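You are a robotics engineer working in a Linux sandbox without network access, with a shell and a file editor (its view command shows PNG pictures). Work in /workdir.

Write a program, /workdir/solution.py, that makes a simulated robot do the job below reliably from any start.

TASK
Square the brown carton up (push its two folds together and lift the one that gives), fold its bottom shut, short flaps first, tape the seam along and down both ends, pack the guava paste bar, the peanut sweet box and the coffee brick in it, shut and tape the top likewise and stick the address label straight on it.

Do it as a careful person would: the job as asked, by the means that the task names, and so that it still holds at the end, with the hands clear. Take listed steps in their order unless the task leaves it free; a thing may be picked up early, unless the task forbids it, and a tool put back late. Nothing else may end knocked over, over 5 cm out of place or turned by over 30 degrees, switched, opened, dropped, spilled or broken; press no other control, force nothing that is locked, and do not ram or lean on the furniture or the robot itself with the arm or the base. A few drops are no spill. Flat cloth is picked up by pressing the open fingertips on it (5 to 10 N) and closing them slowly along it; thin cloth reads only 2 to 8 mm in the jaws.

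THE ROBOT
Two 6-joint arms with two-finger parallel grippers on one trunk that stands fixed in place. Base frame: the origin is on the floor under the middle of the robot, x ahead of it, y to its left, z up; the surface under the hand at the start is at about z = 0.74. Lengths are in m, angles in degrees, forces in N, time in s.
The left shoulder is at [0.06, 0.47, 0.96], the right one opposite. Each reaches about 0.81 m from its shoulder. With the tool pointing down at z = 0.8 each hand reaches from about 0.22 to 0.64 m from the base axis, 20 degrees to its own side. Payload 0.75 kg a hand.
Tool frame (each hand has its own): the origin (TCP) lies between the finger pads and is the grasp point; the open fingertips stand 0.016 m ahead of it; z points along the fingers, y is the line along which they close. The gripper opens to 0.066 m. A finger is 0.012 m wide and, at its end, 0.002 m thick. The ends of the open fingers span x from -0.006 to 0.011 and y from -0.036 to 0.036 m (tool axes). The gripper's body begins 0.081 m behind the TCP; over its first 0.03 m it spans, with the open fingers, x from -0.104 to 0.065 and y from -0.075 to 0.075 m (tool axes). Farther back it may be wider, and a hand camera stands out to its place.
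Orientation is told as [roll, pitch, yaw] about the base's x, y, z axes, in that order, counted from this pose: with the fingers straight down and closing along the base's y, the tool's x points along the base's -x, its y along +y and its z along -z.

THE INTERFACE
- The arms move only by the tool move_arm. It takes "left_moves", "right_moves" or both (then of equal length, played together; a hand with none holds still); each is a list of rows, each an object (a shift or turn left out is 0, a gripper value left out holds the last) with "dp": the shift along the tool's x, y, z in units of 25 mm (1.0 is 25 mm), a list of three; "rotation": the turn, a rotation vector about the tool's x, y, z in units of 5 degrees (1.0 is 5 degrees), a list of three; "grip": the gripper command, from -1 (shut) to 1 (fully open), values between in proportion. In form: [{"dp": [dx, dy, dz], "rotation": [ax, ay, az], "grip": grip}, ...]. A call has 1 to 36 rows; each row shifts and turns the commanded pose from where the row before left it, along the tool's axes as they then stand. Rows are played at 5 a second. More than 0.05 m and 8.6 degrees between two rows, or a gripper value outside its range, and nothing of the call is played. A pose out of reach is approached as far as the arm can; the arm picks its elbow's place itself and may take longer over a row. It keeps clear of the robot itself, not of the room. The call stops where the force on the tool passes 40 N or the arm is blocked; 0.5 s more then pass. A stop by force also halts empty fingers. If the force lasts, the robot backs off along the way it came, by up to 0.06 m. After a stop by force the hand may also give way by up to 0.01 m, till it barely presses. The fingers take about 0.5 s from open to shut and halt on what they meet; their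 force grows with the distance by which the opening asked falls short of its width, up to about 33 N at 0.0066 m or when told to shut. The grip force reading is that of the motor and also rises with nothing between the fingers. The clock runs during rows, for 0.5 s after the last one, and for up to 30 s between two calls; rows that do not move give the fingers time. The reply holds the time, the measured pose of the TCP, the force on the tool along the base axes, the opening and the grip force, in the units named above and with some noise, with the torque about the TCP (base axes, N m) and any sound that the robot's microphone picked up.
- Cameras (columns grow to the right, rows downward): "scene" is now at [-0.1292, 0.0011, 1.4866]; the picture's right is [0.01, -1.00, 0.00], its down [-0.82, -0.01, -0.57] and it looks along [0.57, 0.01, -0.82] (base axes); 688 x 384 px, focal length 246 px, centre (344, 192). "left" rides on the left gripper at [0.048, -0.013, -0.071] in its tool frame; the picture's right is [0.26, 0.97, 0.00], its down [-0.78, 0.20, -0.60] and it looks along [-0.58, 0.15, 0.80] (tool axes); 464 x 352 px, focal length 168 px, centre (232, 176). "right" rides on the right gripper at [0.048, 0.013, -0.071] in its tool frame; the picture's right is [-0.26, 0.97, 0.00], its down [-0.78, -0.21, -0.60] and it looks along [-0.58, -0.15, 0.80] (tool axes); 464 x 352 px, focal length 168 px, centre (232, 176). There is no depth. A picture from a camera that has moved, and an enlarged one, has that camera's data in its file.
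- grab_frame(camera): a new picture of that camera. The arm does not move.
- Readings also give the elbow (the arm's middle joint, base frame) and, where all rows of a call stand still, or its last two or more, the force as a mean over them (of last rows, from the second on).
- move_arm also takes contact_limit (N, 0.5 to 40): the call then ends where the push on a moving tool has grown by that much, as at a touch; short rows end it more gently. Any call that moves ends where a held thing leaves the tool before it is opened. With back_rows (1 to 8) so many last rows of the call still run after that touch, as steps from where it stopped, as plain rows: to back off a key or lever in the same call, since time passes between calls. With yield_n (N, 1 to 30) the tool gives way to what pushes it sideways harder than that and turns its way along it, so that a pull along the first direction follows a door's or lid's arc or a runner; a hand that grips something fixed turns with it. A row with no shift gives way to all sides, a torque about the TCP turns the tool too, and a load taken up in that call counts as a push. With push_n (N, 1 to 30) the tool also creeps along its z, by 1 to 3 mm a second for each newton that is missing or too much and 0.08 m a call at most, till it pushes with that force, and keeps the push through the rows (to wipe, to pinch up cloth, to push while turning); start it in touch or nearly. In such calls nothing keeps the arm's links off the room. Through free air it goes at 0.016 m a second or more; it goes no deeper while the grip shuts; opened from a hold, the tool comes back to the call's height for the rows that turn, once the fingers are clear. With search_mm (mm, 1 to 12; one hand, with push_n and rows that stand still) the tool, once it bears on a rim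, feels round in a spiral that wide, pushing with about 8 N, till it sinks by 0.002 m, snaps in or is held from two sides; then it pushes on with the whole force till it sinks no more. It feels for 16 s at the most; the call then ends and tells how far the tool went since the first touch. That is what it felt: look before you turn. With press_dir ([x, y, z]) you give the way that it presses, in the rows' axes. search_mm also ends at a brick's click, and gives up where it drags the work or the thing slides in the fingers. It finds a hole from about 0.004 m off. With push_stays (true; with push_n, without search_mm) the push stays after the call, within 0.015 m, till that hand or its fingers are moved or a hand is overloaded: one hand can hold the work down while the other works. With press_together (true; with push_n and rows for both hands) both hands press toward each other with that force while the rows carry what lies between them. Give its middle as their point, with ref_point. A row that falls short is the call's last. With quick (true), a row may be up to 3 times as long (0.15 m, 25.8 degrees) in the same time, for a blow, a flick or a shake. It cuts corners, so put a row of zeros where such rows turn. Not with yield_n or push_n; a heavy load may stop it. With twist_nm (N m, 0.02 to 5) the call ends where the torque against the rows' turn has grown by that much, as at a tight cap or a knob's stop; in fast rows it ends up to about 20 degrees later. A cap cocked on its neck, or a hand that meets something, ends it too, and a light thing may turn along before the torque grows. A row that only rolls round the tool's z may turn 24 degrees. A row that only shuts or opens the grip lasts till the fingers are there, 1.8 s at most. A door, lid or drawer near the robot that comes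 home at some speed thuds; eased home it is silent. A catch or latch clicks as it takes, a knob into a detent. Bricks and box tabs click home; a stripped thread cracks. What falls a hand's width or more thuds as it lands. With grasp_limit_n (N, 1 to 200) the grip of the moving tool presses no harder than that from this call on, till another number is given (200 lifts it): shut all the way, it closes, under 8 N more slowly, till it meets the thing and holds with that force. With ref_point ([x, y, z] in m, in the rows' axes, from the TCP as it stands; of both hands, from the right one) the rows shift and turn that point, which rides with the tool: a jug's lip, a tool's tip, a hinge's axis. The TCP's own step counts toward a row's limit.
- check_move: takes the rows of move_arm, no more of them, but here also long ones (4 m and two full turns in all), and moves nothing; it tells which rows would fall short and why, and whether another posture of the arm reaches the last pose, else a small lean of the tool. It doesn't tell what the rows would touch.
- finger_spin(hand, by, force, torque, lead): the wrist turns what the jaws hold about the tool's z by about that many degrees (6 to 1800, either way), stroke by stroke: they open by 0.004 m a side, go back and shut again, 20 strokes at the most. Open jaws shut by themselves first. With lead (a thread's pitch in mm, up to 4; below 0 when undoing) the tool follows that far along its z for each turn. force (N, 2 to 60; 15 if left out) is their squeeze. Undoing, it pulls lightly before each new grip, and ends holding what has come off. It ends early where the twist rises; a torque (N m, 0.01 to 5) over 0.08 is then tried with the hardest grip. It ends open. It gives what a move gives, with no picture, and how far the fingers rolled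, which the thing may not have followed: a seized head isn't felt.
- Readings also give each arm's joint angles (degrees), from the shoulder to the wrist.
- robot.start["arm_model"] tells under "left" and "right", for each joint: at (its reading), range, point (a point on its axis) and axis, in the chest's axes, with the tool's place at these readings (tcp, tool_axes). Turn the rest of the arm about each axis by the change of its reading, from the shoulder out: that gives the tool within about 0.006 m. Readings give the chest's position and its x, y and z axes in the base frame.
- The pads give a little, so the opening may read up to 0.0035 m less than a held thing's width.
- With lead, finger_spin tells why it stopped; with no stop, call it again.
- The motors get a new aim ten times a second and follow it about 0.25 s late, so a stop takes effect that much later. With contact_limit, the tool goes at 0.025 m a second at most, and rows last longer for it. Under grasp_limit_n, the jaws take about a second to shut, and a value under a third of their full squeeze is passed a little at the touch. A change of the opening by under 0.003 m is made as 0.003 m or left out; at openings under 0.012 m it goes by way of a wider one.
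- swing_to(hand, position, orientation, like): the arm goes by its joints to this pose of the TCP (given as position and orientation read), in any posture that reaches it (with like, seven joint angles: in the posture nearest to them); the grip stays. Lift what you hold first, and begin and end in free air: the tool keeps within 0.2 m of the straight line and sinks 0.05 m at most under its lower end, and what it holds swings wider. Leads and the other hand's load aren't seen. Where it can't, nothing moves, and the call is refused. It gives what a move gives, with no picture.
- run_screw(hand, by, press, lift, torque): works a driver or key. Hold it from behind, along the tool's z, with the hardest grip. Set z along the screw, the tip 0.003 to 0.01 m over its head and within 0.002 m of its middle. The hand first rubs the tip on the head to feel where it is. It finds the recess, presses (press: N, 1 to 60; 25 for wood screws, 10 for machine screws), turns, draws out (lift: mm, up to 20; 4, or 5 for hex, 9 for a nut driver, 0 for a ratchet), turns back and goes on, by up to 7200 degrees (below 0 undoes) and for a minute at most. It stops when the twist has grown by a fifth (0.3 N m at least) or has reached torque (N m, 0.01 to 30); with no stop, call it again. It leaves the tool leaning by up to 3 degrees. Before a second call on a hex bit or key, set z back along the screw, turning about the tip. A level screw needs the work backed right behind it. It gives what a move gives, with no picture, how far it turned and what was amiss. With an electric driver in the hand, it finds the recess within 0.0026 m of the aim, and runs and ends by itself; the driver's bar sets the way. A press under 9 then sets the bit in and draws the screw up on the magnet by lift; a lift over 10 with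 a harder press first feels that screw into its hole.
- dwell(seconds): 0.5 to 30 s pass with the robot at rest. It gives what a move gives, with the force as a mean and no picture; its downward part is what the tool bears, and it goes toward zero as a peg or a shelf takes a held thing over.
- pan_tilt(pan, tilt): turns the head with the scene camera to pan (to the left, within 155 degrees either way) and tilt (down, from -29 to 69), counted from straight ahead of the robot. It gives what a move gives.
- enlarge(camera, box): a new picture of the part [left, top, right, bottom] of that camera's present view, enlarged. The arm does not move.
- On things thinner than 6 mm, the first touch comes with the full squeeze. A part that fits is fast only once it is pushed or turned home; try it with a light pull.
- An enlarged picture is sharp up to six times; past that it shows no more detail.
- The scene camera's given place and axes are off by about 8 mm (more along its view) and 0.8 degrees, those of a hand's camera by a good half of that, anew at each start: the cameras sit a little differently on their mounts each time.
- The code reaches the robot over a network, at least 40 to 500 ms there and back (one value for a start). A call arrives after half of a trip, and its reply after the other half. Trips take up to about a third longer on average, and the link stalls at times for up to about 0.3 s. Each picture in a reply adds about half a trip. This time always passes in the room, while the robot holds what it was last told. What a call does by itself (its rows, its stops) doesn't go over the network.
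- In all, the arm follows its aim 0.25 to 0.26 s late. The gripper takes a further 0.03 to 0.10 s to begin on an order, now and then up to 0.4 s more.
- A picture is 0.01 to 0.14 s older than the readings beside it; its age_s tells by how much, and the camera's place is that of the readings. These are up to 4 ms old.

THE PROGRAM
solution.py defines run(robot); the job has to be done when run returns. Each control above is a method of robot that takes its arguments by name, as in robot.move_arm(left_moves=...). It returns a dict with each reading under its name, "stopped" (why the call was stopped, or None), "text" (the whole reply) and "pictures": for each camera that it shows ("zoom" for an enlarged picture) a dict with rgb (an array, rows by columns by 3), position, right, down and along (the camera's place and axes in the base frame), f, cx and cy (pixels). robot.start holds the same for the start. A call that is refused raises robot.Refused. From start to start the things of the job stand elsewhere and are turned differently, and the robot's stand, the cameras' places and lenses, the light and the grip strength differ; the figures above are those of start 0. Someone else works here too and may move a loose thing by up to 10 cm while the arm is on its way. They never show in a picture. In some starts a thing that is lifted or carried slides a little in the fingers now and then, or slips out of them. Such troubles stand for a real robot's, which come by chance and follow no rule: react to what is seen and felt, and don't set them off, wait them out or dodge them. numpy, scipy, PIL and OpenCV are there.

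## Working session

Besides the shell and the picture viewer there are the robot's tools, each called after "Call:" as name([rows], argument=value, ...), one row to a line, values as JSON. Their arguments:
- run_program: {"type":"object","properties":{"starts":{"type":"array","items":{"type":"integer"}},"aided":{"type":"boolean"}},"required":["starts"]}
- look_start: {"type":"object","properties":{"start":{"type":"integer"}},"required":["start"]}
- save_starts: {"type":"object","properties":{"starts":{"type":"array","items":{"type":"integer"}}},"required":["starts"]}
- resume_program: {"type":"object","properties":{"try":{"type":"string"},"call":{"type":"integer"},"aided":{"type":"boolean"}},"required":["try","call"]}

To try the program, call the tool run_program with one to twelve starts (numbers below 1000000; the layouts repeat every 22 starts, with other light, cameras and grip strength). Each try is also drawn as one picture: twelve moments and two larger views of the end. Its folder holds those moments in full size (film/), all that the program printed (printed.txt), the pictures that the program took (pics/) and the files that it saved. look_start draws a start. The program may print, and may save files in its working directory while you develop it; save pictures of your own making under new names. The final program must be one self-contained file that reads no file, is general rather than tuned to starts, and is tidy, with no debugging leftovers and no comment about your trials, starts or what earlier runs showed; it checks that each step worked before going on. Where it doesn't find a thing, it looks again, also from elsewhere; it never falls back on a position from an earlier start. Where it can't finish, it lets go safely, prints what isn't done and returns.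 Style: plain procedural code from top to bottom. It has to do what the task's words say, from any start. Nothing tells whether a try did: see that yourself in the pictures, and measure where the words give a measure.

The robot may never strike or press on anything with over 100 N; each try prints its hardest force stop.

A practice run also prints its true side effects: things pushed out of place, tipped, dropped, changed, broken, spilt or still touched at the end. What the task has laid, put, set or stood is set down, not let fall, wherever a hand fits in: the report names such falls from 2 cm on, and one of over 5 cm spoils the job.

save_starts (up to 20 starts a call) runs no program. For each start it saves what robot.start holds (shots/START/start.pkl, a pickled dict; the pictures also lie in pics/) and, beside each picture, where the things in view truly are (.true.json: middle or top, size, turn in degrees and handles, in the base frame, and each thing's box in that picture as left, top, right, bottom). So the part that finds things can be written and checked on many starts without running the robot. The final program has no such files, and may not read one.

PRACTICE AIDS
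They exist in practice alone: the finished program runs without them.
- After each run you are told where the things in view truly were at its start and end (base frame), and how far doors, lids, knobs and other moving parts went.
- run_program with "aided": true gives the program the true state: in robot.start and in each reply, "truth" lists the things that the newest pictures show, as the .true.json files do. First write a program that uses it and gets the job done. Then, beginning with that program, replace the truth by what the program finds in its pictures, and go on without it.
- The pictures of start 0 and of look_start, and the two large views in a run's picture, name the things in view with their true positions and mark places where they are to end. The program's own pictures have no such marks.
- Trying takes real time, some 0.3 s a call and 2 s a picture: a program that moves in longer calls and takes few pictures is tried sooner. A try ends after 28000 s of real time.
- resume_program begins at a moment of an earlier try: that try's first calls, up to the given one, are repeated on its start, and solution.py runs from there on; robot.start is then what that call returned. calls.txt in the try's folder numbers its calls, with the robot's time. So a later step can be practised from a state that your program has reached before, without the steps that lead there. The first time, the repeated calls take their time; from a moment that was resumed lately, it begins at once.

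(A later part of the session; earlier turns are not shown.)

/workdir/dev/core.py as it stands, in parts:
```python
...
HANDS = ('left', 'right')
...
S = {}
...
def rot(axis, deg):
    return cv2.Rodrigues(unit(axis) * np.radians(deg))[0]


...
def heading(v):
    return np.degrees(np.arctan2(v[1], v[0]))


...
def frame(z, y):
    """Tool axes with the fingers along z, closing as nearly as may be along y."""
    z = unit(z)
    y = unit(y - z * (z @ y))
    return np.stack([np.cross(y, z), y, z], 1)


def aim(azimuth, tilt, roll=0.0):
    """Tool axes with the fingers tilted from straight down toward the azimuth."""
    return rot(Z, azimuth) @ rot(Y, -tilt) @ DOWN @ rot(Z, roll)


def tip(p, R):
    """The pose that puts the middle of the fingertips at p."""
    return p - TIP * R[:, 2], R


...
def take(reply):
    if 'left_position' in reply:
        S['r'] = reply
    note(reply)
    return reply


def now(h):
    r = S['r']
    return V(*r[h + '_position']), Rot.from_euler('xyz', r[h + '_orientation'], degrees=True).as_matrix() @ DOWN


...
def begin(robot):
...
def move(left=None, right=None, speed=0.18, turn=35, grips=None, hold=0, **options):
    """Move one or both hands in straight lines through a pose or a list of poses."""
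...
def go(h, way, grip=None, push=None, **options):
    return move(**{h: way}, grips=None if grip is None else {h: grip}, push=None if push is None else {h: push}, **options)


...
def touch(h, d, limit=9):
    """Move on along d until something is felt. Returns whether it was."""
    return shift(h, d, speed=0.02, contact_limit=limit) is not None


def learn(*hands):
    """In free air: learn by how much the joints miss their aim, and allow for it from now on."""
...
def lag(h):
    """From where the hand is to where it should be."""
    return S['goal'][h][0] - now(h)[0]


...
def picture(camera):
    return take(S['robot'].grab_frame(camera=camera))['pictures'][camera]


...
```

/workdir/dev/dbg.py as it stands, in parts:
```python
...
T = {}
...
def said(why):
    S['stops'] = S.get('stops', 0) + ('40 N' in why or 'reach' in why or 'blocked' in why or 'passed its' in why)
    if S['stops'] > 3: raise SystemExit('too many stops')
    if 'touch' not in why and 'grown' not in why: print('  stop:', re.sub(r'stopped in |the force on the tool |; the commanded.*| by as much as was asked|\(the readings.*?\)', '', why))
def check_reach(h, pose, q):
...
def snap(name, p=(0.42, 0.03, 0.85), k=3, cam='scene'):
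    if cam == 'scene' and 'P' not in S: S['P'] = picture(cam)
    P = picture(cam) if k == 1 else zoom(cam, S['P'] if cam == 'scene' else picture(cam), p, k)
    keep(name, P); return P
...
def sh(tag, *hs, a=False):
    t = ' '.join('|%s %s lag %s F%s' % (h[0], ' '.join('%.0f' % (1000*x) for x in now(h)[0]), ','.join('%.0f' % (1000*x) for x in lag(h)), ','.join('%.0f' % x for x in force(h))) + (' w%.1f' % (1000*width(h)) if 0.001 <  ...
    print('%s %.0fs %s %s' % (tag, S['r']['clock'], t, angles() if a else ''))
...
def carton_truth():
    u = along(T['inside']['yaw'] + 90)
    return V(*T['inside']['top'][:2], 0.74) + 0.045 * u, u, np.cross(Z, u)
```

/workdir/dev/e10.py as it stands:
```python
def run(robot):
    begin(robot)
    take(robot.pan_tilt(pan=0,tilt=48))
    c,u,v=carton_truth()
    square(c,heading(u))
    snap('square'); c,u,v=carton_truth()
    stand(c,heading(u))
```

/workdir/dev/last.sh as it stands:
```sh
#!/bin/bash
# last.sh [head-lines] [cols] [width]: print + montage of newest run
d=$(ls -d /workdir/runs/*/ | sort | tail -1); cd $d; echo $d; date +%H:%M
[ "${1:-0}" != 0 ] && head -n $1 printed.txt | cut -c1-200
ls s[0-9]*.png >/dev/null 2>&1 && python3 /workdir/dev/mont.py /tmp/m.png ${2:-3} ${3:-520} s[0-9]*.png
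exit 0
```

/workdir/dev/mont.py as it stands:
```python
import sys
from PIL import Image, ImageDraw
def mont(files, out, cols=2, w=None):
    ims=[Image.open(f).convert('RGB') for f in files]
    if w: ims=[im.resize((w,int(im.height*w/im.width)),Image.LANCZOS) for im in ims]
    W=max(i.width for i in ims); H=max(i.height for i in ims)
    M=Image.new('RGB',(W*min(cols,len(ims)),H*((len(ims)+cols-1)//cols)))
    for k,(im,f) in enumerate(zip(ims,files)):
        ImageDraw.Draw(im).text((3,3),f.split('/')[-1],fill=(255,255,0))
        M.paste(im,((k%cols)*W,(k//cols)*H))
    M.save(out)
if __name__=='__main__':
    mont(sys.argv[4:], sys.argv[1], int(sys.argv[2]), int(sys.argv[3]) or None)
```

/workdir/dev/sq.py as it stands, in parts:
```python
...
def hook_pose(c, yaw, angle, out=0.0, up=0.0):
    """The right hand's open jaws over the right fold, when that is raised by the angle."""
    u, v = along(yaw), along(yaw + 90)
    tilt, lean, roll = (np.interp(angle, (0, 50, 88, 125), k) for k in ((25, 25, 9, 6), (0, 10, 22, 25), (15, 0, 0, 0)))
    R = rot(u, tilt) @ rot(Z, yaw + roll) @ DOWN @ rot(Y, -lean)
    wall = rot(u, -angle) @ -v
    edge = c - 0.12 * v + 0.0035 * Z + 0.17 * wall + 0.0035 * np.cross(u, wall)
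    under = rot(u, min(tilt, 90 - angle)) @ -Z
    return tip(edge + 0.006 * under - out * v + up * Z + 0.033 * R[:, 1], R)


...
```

```bash
cd /workdir; cat shots/5/pics/*scene*.true.json | python3 -c "
import json,sys
for t in json.load(sys.stdin)['things']: print(t)" ; cat dev/e9.py; cat runs/019*/printed.txt | head -60; cat runs/020*/printed.txt | head -60
```

```text
{'name': 'brown carton', 'centre': [0.386, 0.149, 0.742], 'size': [0.24, 0.101, 0.004], 'yaw': -90.0, 'tilt': 0, 'foot_top_z': [0.74, 0.743]}
{'name': 'guava paste bar', 'centre': [0.328, 0.419, 0.759], 'size': [0.11, 0.055, 0.038], 'yaw': 126.0, 'tilt': 0, 'foot_top_z': [0.74, 0.778], 'box': [204, 248, 245, 281]}
{'name': 'brown carton inside', 'top': [0.342, 0.149, 0.828], 'size': [0.228, 0.158], 'yaw': -90.0}
{'name': 'peanut sweet box', 'centre': [0.555, 0.333, 0.759], 'size': [0.125, 0.056, 0.038], 'yaw': -58.0, 'tilt': 0, 'foot_top_z': [0.74, 0.778], 'box': [249, 203, 285, 228]}
{'name': 'coffee brick', 'centre': [0.679, 0.294, 0.761], 'size': [0.13, 0.057, 0.042], 'yaw': -110.0, 'tilt': 0, 'foot_top_z': [0.74, 0.782], 'box': [266, 184, 300, 206]}
{'name': 'address label', 'centre': [0.41, -0.486, 0.815], 'size': [0.076, 0.114, 0.0], 'yaw': -89.0, 'tilt': 0, 'foot_top_z': [0.814, 0.816], 'box': [474, 229, 511, 257]}
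{'name': 'brown carton left wall', 'centre': [0.386, 0.184, 0.749], 'moves': 'turns', 'axis': [-1.0, -0.01, 0.0], 'pivot': [0.387, 0.099, 0.75], 'now': 2.0, 'shut_open': [90.0, 0.0], 'box': [270, 242, 322, 265]}
{'name': 'brown carton left top flap', 'centre': [0.476, 0.185, 0.749], 'handles': [[0.511, 0.185, 0.749]], 'moves': 'turns', 'axis': [-0.01, 1.0, -0.03], 'pivot': [0.433, 0.184, 0.749], 'now': 0.0, 'shut_open': [90.0, 0.0], 'box': [277, 224, 323, 242]}
{'name': 'brown carton left bottom flap', 'centre': [0.296, 0.184, 0.749], 'handles': [[0.262, 0.156, 0.75]], 'moves': 'turns', 'axis': [0.01, -1.0, 0.03], 'pivot': [0.339, 0.184, 0.749], 'now': 0.0, 'shut_open': [90.0, 0.0], 'box': [264, 265, 318, 290]}
{'name': 'brown carton back bottom flap', 'centre': [0.293, -0.021, 0.752], 'handles': [[0.259, -0.061, 0.752]], 'moves': 'turns', 'axis': [0.01, -1.0, 0.0], 'pivot': [0.337, -0.021, 0.752], 'now': 0.0, 'shut_open': [90.0, 0.0], 'box': [317, 266, 392, 293]}
{'name': 'brown carton front top flap', 'centre': [0.48, 0.149, 0.742], 'handles': [[0.515, 0.15, 0.742]], 'moves': 'turns', 'axis': [0.01, -1.0, 0.0], 'pivot': [0.437, 0.149, 0.742], 'now': 0.0, 'shut_open': [90.0, 0.0]}
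{'name': 'brown carton back wall', 'centre': [0.387, -0.021, 0.752], 'moves': 'turns', 'axis': [-1.0, -0.01, 0.0], 'pivot': [0.388, -0.141, 0.75], 'now': 178.0, 'shut_open': [90.0, 0.0], 'box': [319, 241, 390, 268]}
{'name': 'brown carton front bottom flap', 'centre': [0.293, 0.148, 0.742], 'handles': [[0.258, 0.187, 0.742]], 'moves': 'turns', 'axis': [-0.01, 1.0, 0.0], 'pivot': [0.336, 0.149, 0.742], 'now': 0.0, 'shut_open': [90.0, 0.0], 'box': [265, 267, 338, 293]}
{'name': 'brown carton back top flap', 'centre': [0.481, -0.02, 0.752], 'handles': [[0.516, -0.02, 0.752]], 'moves': 'turns', 'axis': [-0.01, 1.0, 0.0], 'pivot': [0.438, -0.021, 0.752], 'now': 0.0, 'shut_open': [90.0, 0.0], 'box': [323, 224, 386, 243]}
def run(robot):
    begin(robot)
    take(robot.pan_tilt(pan=0,tilt=48))
    def stop(out=0,up=0):
        return tip(c+(0.122+out)*v+(0.0015+up)*Z,frame(rot(u,-15)@-Z,u))
    def lift(rho,tilt,th,out=0,up=0):
        t=np.radians(th); K=c-(0.122+out)*v+0.17*(Z*np.sin(t)-v*np.cos(t))+up*Z
        if rho is None: return tip(K+0.003*Z,frame(rot(u,tilt)@-Z,-u))
        R=rot(u,tilt)@rot(Z,heading(u)+90-rho)@DOWN
        return tip(K+0.003*Z+0.033*R[:,1],R)
    for rho,tr,f in [(None,25,16),(35,30,16),(50,30,16),(65,30,16),(80,30,16),(50,22,16),(None,18,12)]:
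        picture('scene'); c,u,v=carton_truth()
        sq=lambda f,d=0,e=0:{'left':-f*v-d*Z,'right':f*v-e*Z}
        move(left=[stop(0.02,0.04)],right=[lift(rho,tr,0,0.015,0.04)],grips={'left':-1,'right':-1 if rho is None else 1}); learn(*HANDS)
        move(left=stop(0.02),right=lift(rho,tr,0,0.015),speed=0.05,push=sq(0,4,4),hold=1); l0=[round(1000*(lowest(h)-TABLE),1) for h in HANDS]
        move(left=stop(),right=lift(rho,tr,0),speed=0.04,push=sq(3,4,4))
        move(left=stop(),right=lift(rho,tr,0),push=sq(f,4,2),hold=4); res=[T['left wall']['now']]; low=[round(1000*(lowest(h)-TABLE),1) for h in HANDS]
        gap=lag('left')@v-lag('right')@v
        if gap>0.025: sh('slipped',*HANDS); return
        for th in (4,8,12):
            move(left=stop(),right=lift(rho,tr,th),speed=0.05,push=sq(f,4,0)); res.append(T['left wall']['now'])
        print(rho,tr,f,'low',*l0,*low,'gap %.0f'%(1000*gap),'->',*res)
        move(left=stop(),right=lift(rho,tr,1),push=sq(1),speed=0.05)
        move(left=[stop(0.02,0.005),stop(0.02,0.04)],right=[lift(rho,tr,1,0.02),lift(rho,tr,0,0.02,0.04)],push=sq(0),speed=0.08)
30 0 h 35 0 18 low 1.7 1.8 -> 2.0 2.0 2.0 2.0
30 0 u 20 0 18 low 1.2 1.8 -> 2.1 6.0 10.1 15.3
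30 0 u 8 0 18 low -1.0 0.7 -> 2.0 2.0 2.0 2.1
12 0 u 20 0 18 low 0.2 -0.1 -> 2.0 5.7 9.9 14.7
0 0 u 35 0 18 low 1.4 -0.0 -> 2.0 6.6 11.1 16.1
30 0 u 35 0 10 low 5.0 0.2 -> 2.0 6.5 8.7 9.6
30 0 u 35 0.005 18 low 0.4 7.4 -> 2.0 2.0 2.0 2.0
30 0.003 u 35 0 18 low 4.4 1.6 -> 2.0 2.0 2.0 2.0
12 0 h 18 0 18 low 3.8 1.2 -> 2.0 2.0 2.1 2.1
  stop: row 5 (right hand): the arm was blocked (hand on something outside)
30 0 h 18 0 28 low 4.1 2.6 -> 2.0 2.4 2.0 2.0
30 0 h 35 0 18 low 8.4 1.7 -> 2.0 2.0 2.0 2.0
  stop: row 7 (right hand): the arm was blocked
  stop: row 5 (right hand): the arm was blocked
  stop: row 5 (right hand): the arm was blocked
  stop: row 5 (right hand): the arm was blocked
  stop: row 5 (right hand): the arm was blocked
  stop: row 5 (right hand): the arm was blocked
30 0 u 20 0 18 low 32.6 74.7 -> 2.0 2.0 2.0 2.0
  stop: row 5 (right hand): the arm was blocked
  stop: row 5 (right hand): the arm was blocked
  stop: row 6 (right hand): the arm was blocked
  stop: row 6 (right hand): the arm was blocked
  stop: row 5 (right hand): the arm was blocked
  stop: row 6 (right hand): the arm was blocked
  stop: row 6 (right hand): the arm was blocked
  stop: row 5 (right hand): the arm was blocked
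30 0 u 8 0 18 low 38.1 100.6 -> 2.0 2.0 2.0 2.0
  stop: row 6 (right hand): the arm was blocked
  stop: row 5 (right hand): the arm was blocked
  stop: row 5 (right hand): the arm was blocked
  stop: row 6 (right hand): the arm was blocked
  stop: row 5 (right hand): the arm was blocked
  stop: row 6 (right hand): the arm was blocked
  stop: row 6 (right hand): the arm was blocked
  stop: row 5 (right hand): the arm was blocked
12 0 u 20 0 18 low 35.3 103.2 -> 2.0 2.0 2.0 2.0
  stop: row 6 (right hand): the arm was blocked
  stop: row 5 (right hand): the arm was blocked
  !reach right [ 0.5597 -0.2156  0.8176] [ 16.  74.  18.  34. 104. -94.]
  stop: row 6 (right hand): the arm was blocked
  !reach right [ 0.5489 -0.1954  0.8247] [ 17.  71.  23.  36. 102. -82.]
  stop: row 6 (right hand): the arm was blocked
  !reach right [ 0.5415 -0.1798  0.8383] [ 19.  74.  16.  39. 106. -71.]
  stop: row 4 (right hand): the arm was blocked (hand on something outside)
  !reach right [ 0.5337 -0.1725  0.8439] [ 19.  73.  17.  40. 107. -72.]
  stop: row 5 (right hand): the arm was blocked (hand on something outside)
  !reach right [ 0.5308 -0.1769  0.8403] [ 19.  74.  16.  40. 109. -73.]
  stop: row 5 (right hand): the arm was blocked (hand on something outside)
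  !reach right [ 0.5283 -0.1817  0.8415] [ 19.  74.  16.  39. 110. -76.]
  stop: row 5 (right hand): the arm was blocked (hand on something outside)
0 0 u 35 0 18 low 31.7 80.6 -> 2.0 2.0 2.0 2.0
  !reach right [ 0.5266 -0.1841  0.8425] [ 19.  74.  16.  38. 111. -76.]
  stop: row 5 (right hand): the arm was blocked (hand on something outside)
  !reach right [ 0.532  -0.1926  0.8347] [ 18.  75.  16.  38. 111. -78.]
  stop: right hand out of reach, approached as far as the arm can
  !reach right [ 0.5327 -0.1884  0.8416] [ 19.  74.  16.  38. 113. -80.]
  stop: row 2 (right hand): the arm was blocked (hand on something outside)
  !reach right [ 0.5253 -0.1894  0.8347] [ 19.  75.  16.  38. 112. -76.]
  stop: right hand out of reach, approached as far as the arm can
None 25 16 low -0.5 -0.9 -0.4 0.3 gap 4 -> 2.0 5.5 10.1 14.5
  stop: row 3 (left hand): passed its limit at 42 N 
35 30 16 low -0.5 -2.1 4.7 2.1 gap 13 -> 2.2 2.2 2.2 2.2
50 30 16 low -0.4 0.8 -0.5 1.6 gap 6 -> 2.0 6.6 8.7 14.2
65 30 16 low -0.2 1.3 0.1 0.4 gap 6 -> 2.0 4.4 10.9 14.6
  stop: row 3 (left hand): passed its limit at 40 N 
  stop: row 3 (left hand): passed its limit at 40 N 
80 30 16 low -0.4 -0.5 -0.5 0.4 gap 0 -> 2.0 5.6 9.4 13.4
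  stop: row 3 (left hand): passed its limit at 41 N 
50 22 16 low -0.6 -2.2 -0.3 1.6 gap 5 -> 2.0 4.9 8.6 12.9
None 18 12 low -0.4 -0.2 -0.2 -2.3 gap 3 -> 2.0 2.0 2.0 2.0
None 25 16 low 2.4 0.1 2.8 -0.3 gap -2 -> 3.1 6.9 11.3 15.9
35 30 16 low 2.4 0.8 2.8 0.8 gap 1 -> 2.2 5.3 10.0 15.2
50 30 16 low 2.4 0.4 2.6 -0.0 gap 0 -> 2.0 5.7 11.7 15.8
65 30 16 low 2.5 1.0 2.8 -0.2 gap 1 -> 2.0 6.7 13.0 17.6
80 30 16 low 2.5 2.4 2.8 0.1 gap 2 -> 2.0 7.8 15.3 19.7
50 22 16 low 2.5 0.4 2.7 0.2 gap 0 -> 2.0 5.5 9.8 13.7
None 18 12 low 2.3 0.1 2.6 0.7 gap -3 -> 2.2 6.3 11.2 15.0
```

```bash
cd /workdir/dev; python3 - <<'E'
s=open('sq.py').read()
s=s.replace("(np.interp(angle, (0, 50, 88, 125), k) for k in ((25, 25, 9, 6), (0, 10, 22, 25), (15, 0, 0, 0)))","(np.interp(angle, (0, 12, 50, 88, 125), k) for k in ((28, 28, 25, 9, 6), (0, 0, 10, 22, 25), (35, 35, 0, 0, 0)))")
open('sq.py','w').write(s)
E
cat core.py dbg.py sq.py e10.py > ../solution.py
```

```text
(no output)
```

Call:
run_program(starts=[5], aided=true)

```text
start 5: the program ran to its end; ended at 14 s after 9 calls; force stops 0; side effects: yd carton is still touched; yd carton right is still touched; yd carton left is still touched; picture: runs/023_start5/film.png
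truly, at the start (base frame, m): brown carton middle [0.386, 0.149, 0.742], turned -90.0 degrees; guava paste bar middle [0.328, 0.419, 0.759], turned 126.0 degrees; brown carton inside top [0.342, 0.149, 0.828], turned -90.0 degrees; peanut sweet box middle [0.555, 0.333, 0.759], turned -58.0 degrees; coffee brick middle [0.679, 0.294, 0.761], turned -110.0 degrees; address label middle [0.41, -0.486, 0.815], turned -89.0 degrees; brown carton left wall middle [0.386, 0.184, 0.749], turned to 2.0 degrees (shut 90.0, open 0.0); brown carton left top flap middle [0.476, 0.185, 0.749], turned to 0.0 degrees (shut 90.0, open 0.0); brown carton left bottom flap middle [0.296, 0.184, 0.749], turned to 0.0 degrees (shut 90.0, open 0.0); brown carton back bottom flap middle [0.293, -0.021, 0.752], turned to 0.0 degrees (shut 90.0, open 0.0); brown carton front top flap middle [0.48, 0.149, 0.742], turned to 0.0 degrees (shut 90.0, open 0.0); brown carton back wall middle [0.387, -0.021, 0.752], turned to 178.0 degrees (shut 90.0, open 0.0); brown carton front bottom flap middle [0.293, 0.148, 0.742], turned to 0.0 degrees (shut 90.0, open 0.0); brown carton back top flap middle [0.481, -0.02, 0.752], turned to 0.0 degrees (shut 90.0, open 0.0)
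truly, at the end (base frame, m): brown carton middle [0.389, 0.149, 0.752], turned -90.0 degrees; guava paste bar middle [0.328, 0.419, 0.759], turned 126.0 degrees; brown carton inside top [0.345, 0.156, 0.838], turned -90.0 degrees; peanut sweet box middle [0.555, 0.333, 0.759], turned -58.0 degrees; coffee brick middle [0.679, 0.294, 0.761], turned -110.0 degrees; address label middle [0.41, -0.486, 0.815], turned -89.0 degrees; brown carton right wall middle [0.39, -0.055, 0.77], turned to 2.0 degrees (shut 90.0, open 0.0); brown carton left wall middle [0.389, 0.185, 0.756], turned to 2.0 degrees (shut 90.0, open 0.0); brown carton back wall middle [0.39, -0.019, 0.774], turned to 178.0 degrees (shut 90.0, open 0.0); brown carton right bottom flap middle [0.3, -0.055, 0.77], turned to -0.0 degrees (shut 90.0, open 0.0); brown carton left top flap middle [0.479, 0.185, 0.755], turned to 0.0 degrees (shut 90.0, open 0.0); brown carton right top flap middle [0.48, -0.054, 0.769], turned to -0.0 degrees (shut 90.0, open 0.0); brown carton left bottom flap middle [0.299, 0.185, 0.756], turned to 0.0 degrees (shut 90.0, open 0.0); brown carton back bottom flap middle [0.296, -0.02, 0.775], turned to 0.0 degrees (shut 90.0, open 0.0); brown carton back top flap middle [0.484, -0.019, 0.774], turned to 0.0 degrees (shut 90.0, open 0.0); brown carton front top flap middle [0.483, 0.15, 0.751], turned to 0.0 degrees (shut 90.0, open 0.0)
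truly, parts that move: brown carton left wall turns from 90 (shut) to 0 (open) degrees: 2 at the start, 2 to 2 on the way, 2 at the end; brown carton left top flap turns from 90 (shut) to 0 (open) degrees: 0 at the start, 0 to 0 on the way, 0 at the end; brown carton left bottom flap turns from 90 (shut) to 0 (open) degrees: 0 at the start, 0 to 0 on the way, 0 at the end; brown carton back bottom flap turns from 90 (shut) to 0 (open) degrees: 0 at the start, 0 to 0 on the way, 0 at the end; brown carton front top flap turns from 90 (shut) to 0 (open) degrees: 0 at the start, 0 to 0 on the way, 0 at the end; brown carton back wall turns from 90 (shut) to 0 (open) degrees: 178 at the start, 178 to 178 on the way, 178 at the end; brown carton front bottom flap turns from 90 (shut) to 0 (open) degrees: 0 at the start, 0 to 0 on the way, 0 at the end; brown carton back top flap turns from 90 (shut) to 0 (open) degrees: 0 at the start, 0 to 0 on the way, 0 at the end
  stop: row 5 (left hand): changed
  stop: row 6 (right hand): changed
{'left': np.float64(-0.00037185030748055833), 'right': np.float64(-0.0007138121599410512)}
touch 10s |l 385 274 757 lag 2,1,-2 F-6,6,3 |r 367 -122 768 lag 1,1,-4 F-6,-7,5 lw=2 in[342, 149, 829] -90.0
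pushed 12s |l 387 273 756 lag 0,2,-1 F-8,20,8 |r 370 -121 768 lag -2,-1,-5 F-3,-18,6 lw=2 in[344, 149, 829] -90.0
arc12 14s |l 386 274 756 lag 1,2,-0 F-0,15,8 |r 371 -121 799 lag -3,2,-4 F0,-16,-6 lw=2 in[345, 156, 838] -90.0
```

```bash
cd /workdir/dev
cat > e11.py <<'E'
def run(robot):
    begin(robot)
    take(robot.pan_tilt(pan=0,tilt=48))
    def stop(tilt,out=0,up=0):
        return tip(c+(0.120+0.006*np.cos(np.radians(tilt))+out)*v+(0.006*np.sin(np.radians(tilt))+up)*Z,frame(rot(u,-tilt)@-Z,u))
    def lift(tilt,th,out=0,up=0):
        t=np.radians(th); K=c-(0.120+0.006*np.cos(np.radians(tilt))+out)*v+0.17*(Z*np.sin(t)-v*np.cos(t))+(0.006*np.sin(np.radians(tilt))+up)*Z
        return tip(K,frame(rot(u,tilt)@-Z,-u))
    for tl,tr in [(17,10),(17,20),(17,30),(17,40),(5,30),(12,30),(23,30),(30,30),(17,30),(5,10),(30,10),(23,40)]:
        picture('scene'); c,u,v=carton_truth()
        sq=lambda f,d=0,e=0:{'left':-f*v-d*Z,'right':f*v-e*Z}
        move(left=[stop(tl,0.012,0.04)],right=[lift(tr,0,0.008,0.04)],grips={'left':-1,'right':-1}); learn(*HANDS)
        move(left=stop(tl,0.012,0.01),right=lift(tr,0,0.008,0.01),speed=0.05)
        dz={}
        for h in HANDS:
            z=S['goal'][h][0][2]; touch(h,-0.022*Z); dz[h]=now(h)[0][2]-z+0.01
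        a,b=dz['left'],dz['right']
        move(left=stop(tl,0,a),right=lift(tr,0,0,b),speed=0.03,push=sq(3,4,4))
        move(left=stop(tl,0,a),right=lift(tr,0,0,b),push=sq(6,4,3),hold=2); low=[round(-1000*lag(h)[2],1) for h in HANDS]
        move(left=stop(tl,0,a),right=lift(tr,6,0,b),speed=0.04,push=sq(6,4,0)); res=[T['left wall']['now']]; zz=T['inside']['top'][2]
        for f in (9,12,16,21,27):
            if res[-1]>5: break
            move(left=stop(tl,0,a),right=lift(tr,6,0,b),push=sq(f,4,0),hold=2); res.append(T['left wall']['now'])
        gap=lag('left')@v-lag('right')@v
        print(tl,tr,'dz %.0f %.0f'%(1000*a,1000*b),'low',*low,'gap %.0f'%(1000*gap),zz,'->',*res)
        if gap>0.025: sh('slipped',*HANDS); return
        move(left=stop(tl,0,a),right=lift(tr,1,0,b),push=sq(1),speed=0.05)
        move(left=[stop(tl,0.012,0.008),stop(tl,0.012,0.04)],right=[lift(tr,1,0.012),lift(tr,0,0.012,0.04)],push=sq(0),speed=0.08)
E
sed -i "s/if 'touch' not in why and 'grown' not in why:/if 'touch' not in why and 'grown' not in why and 'changed' not in why:/" dbg.py
cat core.py dbg.py e11.py > ../solution.py
```

```text
(no output)
```

Call:
run_program(starts=[5,0], aided=true)

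```text
start 5: the program ran to its end; ended at 69 s after 56 calls; force stops 0; side effects: yd carton left is still touched; picture: runs/024_start5/film.png
truly, at the start (base frame, m): brown carton middle [0.386, 0.149, 0.742], turned -90.0 degrees; guava paste bar middle [0.328, 0.419, 0.759], turned 126.0 degrees; brown carton inside top [0.342, 0.149, 0.828], turned -90.0 degrees; peanut sweet box middle [0.555, 0.333, 0.759], turned -58.0 degrees; coffee brick middle [0.679, 0.294, 0.761], turned -110.0 degrees; address label middle [0.41, -0.486, 0.815], turned -89.0 degrees; brown carton left wall middle [0.386, 0.184, 0.749], turned to 2.0 degrees (shut 90.0, open 0.0); brown carton left top flap middle [0.476, 0.185, 0.749], turned to 0.0 degrees (shut 90.0, open 0.0); brown carton left bottom flap middle [0.296, 0.184, 0.749], turned to 0.0 degrees (shut 90.0, open 0.0); brown carton back bottom flap middle [0.293, -0.021, 0.752], turned to 0.0 degrees (shut 90.0, open 0.0); brown carton front top flap middle [0.48, 0.149, 0.742], turned to 0.0 degrees (shut 90.0, open 0.0); brown carton back wall middle [0.387, -0.021, 0.752], turned to 178.0 degrees (shut 90.0, open 0.0); brown carton front bottom flap middle [0.293, 0.148, 0.742], turned to 0.0 degrees (shut 90.0, open 0.0); brown carton back top flap middle [0.481, -0.02, 0.752], turned to 0.0 degrees (shut 90.0, open 0.0)
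truly, at the end (base frame, m): brown carton middle [0.387, 0.114, 0.742], turned -89.0 degrees; guava paste bar middle [0.328, 0.419, 0.759], turned 126.0 degrees; brown carton inside top [0.342, 0.113, 0.828], turned -89.0 degrees; peanut sweet box middle [0.555, 0.333, 0.759], turned -58.0 degrees; coffee brick middle [0.679, 0.294, 0.761], turned -110.0 degrees; address label middle [0.41, -0.486, 0.815], turned -89.0 degrees; brown carton right wall middle [0.391, -0.091, 0.745], turned to 2.0 degrees (shut 90.0, open 0.0); brown carton back wall middle [0.391, -0.056, 0.752], turned to 178.0 degrees (shut 90.0, open 0.0); brown carton back bottom flap middle [0.297, -0.058, 0.752], turned to 0.1 degrees (shut 90.0, open 0.0); brown carton left wall middle [0.386, 0.149, 0.749], turned to 2.0 degrees (shut 90.0, open 0.0); brown carton left bottom flap middle [0.296, 0.147, 0.749], turned to 0.0 degrees (shut 90.0, open 0.0); brown carton left top flap middle [0.476, 0.151, 0.749], turned to 0.0 degrees (shut 90.0, open 0.0); brown carton back top flap middle [0.484, -0.054, 0.752], turned to 0.1 degrees (shut 90.0, open 0.0); brown carton front bottom flap middle [0.293, 0.112, 0.742], turned to 0.0 degrees (shut 90.0, open 0.0); brown carton front top flap middle [0.481, 0.116, 0.742], turned to 0.0 degrees (shut 90.0, open 0.0); red tape gun middle [0.495, -0.309, 0.769], turned -5.0 degrees
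truly, parts that move: brown carton left wall turns from 90 (shut) to 0 (open) degrees: 2 at the start, 2 to 9.5 on the way, 2 at the end; brown carton left top flap turns from 90 (shut) to 0 (open) degrees: 0 at the start, 0 to 0 on the way, 0 at the end; brown carton left bottom flap turns from 90 (shut) to 0 (open) degrees: 0 at the start, 0 to 0 on the way, 0 at the end; brown carton back bottom flap turns from 90 (shut) to 0 (open) degrees: 0 at the start, 0 to 0.1 on the way, 0.1 at the end; brown carton front top flap turns from 90 (shut) to 0 (open) degrees: 0 at the start, 0 to 0 on the way, 0 at the end; brown carton back wall turns from 90 (shut) to 0 (open) degrees: 178 at the start, 170.5 to 178 on the way, 178 at the end; brown carton front bottom flap turns from 90 (shut) to 0 (open) degrees: 0 at the start, 0 to 0 on the way, 0 at the end; brown carton back top flap turns from 90 (shut) to 0 (open) degrees: 0 at the start, 0 to 0.1 on the way, 0.1 at the end
17 10 dz -0 -2 low 4.4 5.4 gap 16 0.834 -> 2.0 2.0 2.1 2.1 6.3
17 20 dz -0 -3 low 0.1 -0.1 gap 10 0.834 -> 2.0 2.0 2.0 2.0 2.0 2.0
17 30 dz -1 -2 low 2.4 0.4 gap 12 0.835 -> 2.0 2.0 2.9 9.5
17 40 dz -0 -2 low -0.2 0.4 gap 84 0.828 -> 2.0 2.0 2.0 2.0 2.0 2.0
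slipped 68s |l 374 240 758 lag 20,44,-2 F-1,0,1 |r 349 -110 782 lag 37,-40,-10 F0,0,-3

start 0: the program ran to its end; ended at 20 s after 14 calls; force stops 0; side effects: yd carton right is still touched; yd carton back is still touched; yd carton left is still touched; picture: runs/024_start0/film.png
truly, at the start (base frame, m): guava paste bar middle [0.307, 0.355, 0.759], turned 1.0 degrees; brown carton inside top [0.405, 0.11, 0.828], turned -90.0 degrees; peanut sweet box middle [0.461, 0.325, 0.759], turned -27.0 degrees; coffee brick middle [0.645, 0.319, 0.761], turned 19.0 degrees; address label middle [0.525, -0.43, 0.815], turned -90.0 degrees; brown carton back bottom flap middle [0.356, -0.06, 0.752], turned to 0.0 degrees (shut 90.0, open 0.0); brown carton front bottom flap middle [0.356, 0.11, 0.742], turned to 0.0 degrees (shut 90.0, open 0.0); brown carton left wall middle [0.45, 0.145, 0.749], turned to 2.0 degrees (shut 90.0, open 0.0); brown carton left bottom flap middle [0.36, 0.145, 0.749], turned to 0.0 degrees (shut 90.0, open 0.0); brown carton back wall middle [0.45, -0.06, 0.752], turned to 178.0 degrees (shut 90.0, open 0.0); brown carton left top flap middle [0.54, 0.145, 0.749], turned to 0.0 degrees (shut 90.0, open 0.0); brown carton front top flap middle [0.544, 0.11, 0.742], turned to 0.0 degrees (shut 90.0, open 0.0); brown carton back top flap middle [0.544, -0.06, 0.752], turned to 0.0 degrees (shut 90.0, open 0.0); red tape gun middle [0.449, -0.276, 0.769], turned 2.0 degrees
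truly, at the end (base frame, m): guava paste bar middle [0.307, 0.355, 0.759], turned 1.0 degrees; brown carton inside top [0.398, 0.159, 0.835], turned -92.0 degrees; peanut sweet box middle [0.461, 0.325, 0.759], turned -27.0 degrees; coffee brick middle [0.645, 0.319, 0.761], turned 19.0 degrees; address label middle [0.525, -0.43, 0.815], turned -90.0 degrees; brown carton left wall middle [0.444, 0.188, 0.753], turned to 2.0 degrees (shut 90.0, open 0.0); brown carton left bottom flap middle [0.354, 0.191, 0.753], turned to 0.0 degrees (shut 90.0, open 0.0); brown carton right wall middle [0.436, -0.052, 0.764], turned to 2.0 degrees (shut 90.0, open 0.0); brown carton left top flap middle [0.534, 0.185, 0.753], turned to 0.0 degrees (shut 90.0, open 0.0); brown carton front bottom flap middle [0.349, 0.155, 0.749], turned to -0.0 degrees (shut 90.0, open 0.0); brown carton front top flap middle [0.537, 0.149, 0.749], turned to -0.0 degrees (shut 90.0, open 0.0); brown carton right bottom flap middle [0.346, -0.049, 0.764], turned to -0.0 degrees (shut 90.0, open 0.0); brown carton back wall middle [0.437, -0.017, 0.768], turned to 178.0 degrees (shut 90.0, open 0.0); brown carton right top flap middle [0.526, -0.055, 0.764], turned to -0.0 degrees (shut 90.0, open 0.0); red tape gun middle [0.449, -0.278, 0.769], turned 1.0 degrees; brown carton back bottom flap middle [0.344, -0.014, 0.768], turned to 0.0 degrees (shut 90.0, open 0.0)
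truly, parts that move: brown carton back bottom flap turns from 90 (shut) to 0 (open) degrees: 0 at the start, 0 to 0 on the way, 0 at the end; brown carton front bottom flap turns from 90 (shut) to 0 (open) degrees: 0 at the start, 0 to 0 on the way, -0 at the end; brown carton left wall turns from 90 (shut) to 0 (open) degrees: 2 at the start, 2 to 2.1 on the way, 2 at the end; brown carton left bottom flap turns from 90 (shut) to 0 (open) degrees: 0 at the start, 0 to 0 on the way, 0 at the end; brown carton back wall turns from 90 (shut) to 0 (open) degrees: 178 at the start, 178 to 178 on the way, 178 at the end; brown carton left top flap turns from 90 (shut) to 0 (open) degrees: 0 at the start, 0 to 0 on the way, 0 at the end; brown carton front top flap turns from 90 (shut) to 0 (open) degrees: 0 at the start, 0 to 0 on the way, -0 at the end; brown carton back top flap turns from 90 (shut) to 0 (open) degrees: 0 at the start, 0 to 0 on the way, 0 at the end
17 10 dz 1 0 low 5.0 7.4 gap 82 0.834 -> 2.0 2.0 2.0 2.1 2.0 2.0
slipped 20s |l 436 201 771 lag 14,40,-14 F-2,11,9 |r 429 -145 787 lag 21,-43,-13 F2,-10,-4
```

```bash
cd /workdir/dev
cat > e11.py <<'E'
def run(robot):
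    begin(robot)
    take(robot.pan_tilt(pan=0,tilt=48))
    def stop(tilt,out=0,up=0):
        return tip(c+(0.120+0.006*np.cos(np.radians(tilt))+out)*v+(0.006*np.sin(np.radians(tilt))+up)*Z,frame(rot(u,-tilt)@-Z,u))
    def lift(tilt,th,out=0,up=0):
        t=np.radians(th); K=c-(0.120+0.006*np.cos(np.radians(tilt))+out)*v+0.17*(Z*np.sin(t)-v*np.cos(t))+(0.006*np.sin(np.radians(tilt))+up)*Z
        return tip(K,frame(rot(u,tilt)@-Z,-u))
    for tl,tr,ur in [(15,25,0),(15,40,0),(15,5,0),(0,25,0),(25,25,0),(35,25,0),(15,25,3),(15,25,5),(25,40,0),(0,40,0),(35,5,0),(25,25,3),(25,35,2),(15,25,0),(25,25,0),(35,40,0)]:
        picture('scene'); c,u,v=carton_truth()
        sq=lambda f,d=0,e=0:{'left':-f*v-d*Z,'right':f*v-e*Z}
        move(left=[stop(tl,0.012,0.04)],right=[lift(tr,0,0.008,0.04)],grips={'left':-1,'right':-1}); learn(*HANDS)
        move(left=stop(tl,0.012,0.01),right=lift(tr,0,0.008,0.01),speed=0.05)
        dz={}
        for h in HANDS:
            z=S['goal'][h][0][2]; touch(h,-0.022*Z); dz[h]=now(h)[0][2]-z+0.01
        a,b=dz['left'],dz['right']+0.001*ur; d=0 if ur else 7
        move(left=stop(tl,0,a),right=lift(tr,0,0,b),speed=0.03,push=sq(3,8,d)); res=[]; lows=[]
        for f in (7,11,16,22):
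            move(left=stop(tl,0,a),right=lift(tr,0,0,b),push=sq(f,8,d*(not res)),hold=2); lows.append('%.0f/%.0f'%(-1000*lag('left')[2],ur-1000*lag('right')[2]))
            gap=lag('left')@v-lag('right')@v
            if gap>0.02: res.append('slip'); break
            move(left=stop(tl,0,a),right=lift(tr,5,0,b),speed=0.04,push=sq(f,8,0)); res.append(T['left wall']['now'])
            if res[-1]>4: break
        print(tl,tr,ur,'low',*lows,'->',*res)
        move(left=stop(tl,0,a),right=lift(tr,0,0,b+0.002),push=sq(2,2),speed=0.05)
        if abs(c[1]-0.15)>0.01 and res[-1]!='slip':
            c=c+(0.15-c[1])*v; move(left=stop(tl,0,a),right=lift(tr,0,0,b+0.002),speed=0.05)
        move(left=[stop(tl,0.012,0.008),stop(tl,0.012,0.04)],right=[lift(tr,1,0.012),lift(tr,0,0.012,0.04)],push=sq(0),speed=0.08)
E
cat core.py dbg.py e11.py > ../solution.py
```

```text
(no output)
```

Call:
run_program(starts=[5], aided=true)

```text
start 5: the program ran to its end; ended at 263 s after 226 calls; force stops 3, the hardest at 40 N; side effects: none; picture: runs/025_start5/film.png
truly, at the start (base frame, m): brown carton middle [0.386, 0.149, 0.742], turned -90.0 degrees; guava paste bar middle [0.328, 0.419, 0.759], turned 126.0 degrees; brown carton inside top [0.342, 0.149, 0.828], turned -90.0 degrees; peanut sweet box middle [0.555, 0.333, 0.759], turned -58.0 degrees; coffee brick middle [0.679, 0.294, 0.761], turned -110.0 degrees; address label middle [0.41, -0.486, 0.815], turned -89.0 degrees; brown carton left wall middle [0.386, 0.184, 0.749], turned to 2.0 degrees (shut 90.0, open 0.0); brown carton left top flap middle [0.476, 0.185, 0.749], turned to 0.0 degrees (shut 90.0, open 0.0); brown carton left bottom flap middle [0.296, 0.184, 0.749], turned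 to 0.0 degrees (shut 90.0, open 0.0); brown carton back bottom flap middle [0.293, -0.021, 0.752], turned to 0.0 degrees (shut 90.0, open 0.0); brown carton front top flap middle [0.48, 0.149, 0.742], turned to 0.0 degrees (shut 90.0, open 0.0); brown carton back wall middle [0.387, -0.021, 0.752], turned to 178.0 degrees (shut 90.0, open 0.0); brown carton front bottom flap middle [0.293, 0.148, 0.742], turned to 0.0 degrees (shut 90.0, open 0.0); brown carton back top flap middle [0.481, -0.02, 0.752], turned to 0.0 degrees (shut 90.0, open 0.0)
truly, at the end (base frame, m): brown carton middle [0.381, 0.154, 0.742], turned -78.0 degrees; guava paste bar middle [0.328, 0.419, 0.759], turned 126.0 degrees; brown carton inside top [0.337, 0.145, 0.828], turned -78.0 degrees; peanut sweet box middle [0.555, 0.333, 0.759], turned -58.0 degrees; coffee brick middle [0.679, 0.294, 0.761], turned -110.0 degrees; address label middle [0.41, -0.486, 0.815], turned -89.0 degrees; brown carton left wall middle [0.373, 0.188, 0.749], turned to 2.0 degrees (shut 90.0, open 0.0); brown carton right wall middle [0.423, -0.047, 0.745], turned to 2.0 degrees (shut 90.0, open 0.0); brown carton left top flap middle [0.461, 0.207, 0.749], turned to 0.1 degrees (shut 90.0, open 0.0); brown carton left bottom flap middle [0.285, 0.17, 0.749], turned to 0.1 degrees (shut 90.0, open 0.0); brown carton right top flap middle [0.511, -0.028, 0.745], turned to -0.0 degrees (shut 90.0, open 0.0); brown carton back wall middle [0.416, -0.012, 0.752], turned to 178.0 degrees (shut 90.0, open 0.0); brown carton right bottom flap middle [0.335, -0.065, 0.745], turned to -0.0 degrees (shut 90.0, open 0.0); red tape gun middle [0.495, -0.309, 0.769], turned -5.0 degrees; brown carton front top flap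 middle [0.472, 0.173, 0.742], turned to 0.2 degrees (shut 90.0, open 0.0); brown carton back top flap middle [0.507, 0.007, 0.751], turned to 0.2 degrees (shut 90.0, open 0.0)
truly, parts that move: brown carton left wall turns from 90 (shut) to 0 (open) degrees: 2 at the start, 2 to 10.9 on the way, 2 at the end; brown carton left top flap turns from 90 (shut) to 0 (open) degrees: 0 at the start, 0 to 0.1 on the way, 0.1 at the end; brown carton left bottom flap turns from 90 (shut) to 0 (open) degrees: 0 at the start, 0 to 0.1 on the way, 0.1 at the end; brown carton back bottom flap turns from 90 (shut) to 0 (open) degrees: 0 at the start, 0 to 0.2 on the way, 0.2 at the end; brown carton front top flap turns from 90 (shut) to 0 (open) degrees: 0 at the start, 0 to 0.2 on the way, 0.2 at the end; brown carton back wall turns from 90 (shut) to 0 (open) degrees: 178 at the start, 169.1 to 178 on the way, 178 at the end; brown carton front bottom flap turns from 90 (shut) to 0 (open) degrees: 0 at the start, 0 to 0.2 on the way, 0.1 at the end; brown carton back top flap turns from 90 (shut) to 0 (open) degrees: 0 at the start, 0 to 0.2 on the way, 0.2 at the end
15 25 0 low 5/1 5/6 5/9 5/8 -> 2.0 2.0 2.1 9.4
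15 40 0 low 0/1 0/8 -0/13 -> 2.0 2.0 slip
15 5 0 low 0/-0 0/-0 0/-0 -> 2.0 2.0 6.3
0 25 0 low -0/-0 -0/1 -0/0 -0/1 -> 2.0 2.0 2.0 2.0
25 25 0 low 0/-0 0/2 -> 2.0 4.2
35 25 0 low 0/-0 0/4 0/4 1/3 -> 2.0 2.0 2.0 2.0
  stop: row 3 (left hand): passed its limit at 40 N 
15 25 3 low -0/3 0/8 1/13 -> 2.0 2.0 slip
15 25 5 low -0/10 0/13 -> 2.0 slip
  stop: row 3 (left hand): passed its limit at 40 N 
25 40 0 low 0/1 0/4 -0/4 -> 2.0 2.2 8.6
0 40 0 low 0/-0 0/1 -0/1 0/1 -> 2.0 2.0 2.0 8.6
35 5 0 low -0/1 -0/0 -0/0 -0/-0 -> 2.0 2.0 2.0 2.0
25 25 3 low -0/10 -0/8 -> 2.0 slip
25 35 2 low 0/6 1/8 -> 2.0 slip
  stop: row 3 (left hand): passed its limit at 40 N 
15 25 0 low -0/-0 -0/3 -0/3 -> 2.0 2.8 6.0
25 25 0 low -0/-0 0/3 0/5 0/4 -> 2.0 2.0 2.0 10.9
35 40 0 low 0/1 1/1 1/2 -> 2.0 2.0 8.0
```

```bash
cd /workdir/dev
cat > e12.py <<'E'
def run(robot):
    begin(robot)
    take(robot.pan_tilt(pan=0,tilt=48))
    c,u,v=carton_truth()
    snap('l',c+0.12*v-0.06*u,6); snap('r',c-0.29*v-0.06*u,6)
    go('left',tip(c+0.16*v-0.05*u+0.04*Z,aim(heading(-v),25,0)),grip=1); snap('lh',c+0.12*v-0.05*u,3,'left')
    go('right',tip(c-0.33*v-0.05*u+0.04*Z,aim(heading(v),25,0)),grip=1); snap('rh',c-0.29*v-0.05*u,3,'right')
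E
cat core.py dbg.py e12.py > ../solution.py
```

```text
(no output)
```

Call:
run_program(starts=[5], aided=true)

```text
start 5: the program ran to its end; ended at 9 s after 10 calls; force stops 0; side effects: none; picture: runs/026_start5/film.png
truly, at the start (base frame, m): brown carton middle [0.386, 0.149, 0.742], turned -90.0 degrees; guava paste bar middle [0.328, 0.419, 0.759], turned 126.0 degrees; brown carton inside top [0.342, 0.149, 0.828], turned -90.0 degrees; peanut sweet box middle [0.555, 0.333, 0.759], turned -58.0 degrees; coffee brick middle [0.679, 0.294, 0.761], turned -110.0 degrees; address label middle [0.41, -0.486, 0.815], turned -89.0 degrees; brown carton left wall middle [0.386, 0.184, 0.749], turned to 2.0 degrees (shut 90.0, open 0.0); brown carton left top flap middle [0.476, 0.185, 0.749], turned to 0.0 degrees (shut 90.0, open 0.0); brown carton left bottom flap middle [0.296, 0.184, 0.749], turned to 0.0 degrees (shut 90.0, open 0.0); brown carton back bottom flap middle [0.293, -0.021, 0.752], turned to 0.0 degrees (shut 90.0, open 0.0); brown carton front top flap middle [0.48, 0.149, 0.742], turned to 0.0 degrees (shut 90.0, open 0.0); brown carton back wall middle [0.387, -0.021, 0.752], turned to 178.0 degrees (shut 90.0, open 0.0); brown carton front bottom flap middle [0.293, 0.148, 0.742], turned to 0.0 degrees (shut 90.0, open 0.0); brown carton back top flap middle [0.481, -0.02, 0.752], turned to 0.0 degrees (shut 90.0, open 0.0)
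truly, at the end (base frame, m): brown carton middle [0.386, 0.149, 0.742], turned -90.0 degrees; guava paste bar middle [0.328, 0.419, 0.759], turned 126.0 degrees; brown carton inside top [0.342, 0.149, 0.828], turned -90.0 degrees; peanut sweet box middle [0.555, 0.333, 0.759], turned -58.0 degrees; coffee brick middle [0.679, 0.294, 0.761], turned -110.0 degrees; address label middle [0.41, -0.486, 0.815], turned -89.0 degrees; brown carton left bottom flap middle [0.296, 0.184, 0.749], turned to 0.0 degrees (shut 90.0, open 0.0); brown carton left wall middle [0.386, 0.184, 0.749], turned to 2.0 degrees (shut 90.0, open 0.0); brown carton right wall middle [0.387, -0.056, 0.745], turned to 2.0 degrees (shut 90.0, open 0.0); brown carton right bottom flap middle [0.298, -0.057, 0.745], turned to -0.0 degrees (shut 90.0, open 0.0); brown carton back wall middle [0.387, -0.021, 0.752], turned to 178.0 degrees (shut 90.0, open 0.0); brown carton front bottom flap middle [0.293, 0.148, 0.742], turned to 0.0 degrees (shut 90.0, open 0.0); brown carton back bottom flap middle [0.293, -0.021, 0.752], turned to 0.0 degrees (shut 90.0, open 0.0); brown carton left top flap middle [0.476, 0.185, 0.749], turned to 0.0 degrees (shut 90.0, open 0.0); brown carton right top flap middle [0.477, -0.056, 0.745], turned to -0.0 degrees (shut 90.0, open 0.0); red tape gun middle [0.495, -0.309, 0.769], turned -5.0 degrees
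truly, parts that move: brown carton left wall turns from 90 (shut) to 0 (open) degrees: 2 at the start, 2 to 2 on the way, 2 at the end; brown carton left top flap turns from 90 (shut) to 0 (open) degrees: 0 at the start, 0 to 0 on the way, 0 at the end; brown carton left bottom flap turns from 90 (shut) to 0 (open) degrees: 0 at the start, 0 to 0 on the way, 0 at the end; brown carton back bottom flap turns from 90 (shut) to 0 (open) degrees: 0 at the start, 0 to 0 on the way, 0 at the end; brown carton front top flap turns from 90 (shut) to 0 (open) degrees: 0 at the start, 0 to 0 on the way, 0 at the end; brown carton back wall turns from 90 (shut) to 0 (open) degrees: 178 at the start, 178 to 178 on the way, 178 at the end; brown carton front bottom flap turns from 90 (shut) to 0 (open) degrees: 0 at the start, 0 to 0 on the way, 0 at the end; brown carton back top flap turns from 90 (shut) to 0 (open) degrees: 0 at the start, 0 to 0 on the way, 0 at the end
```

```bash
cd /workdir/dev; ./last.sh 0 2 688
```

```text
/workdir/runs/026_start5/
03:15
```

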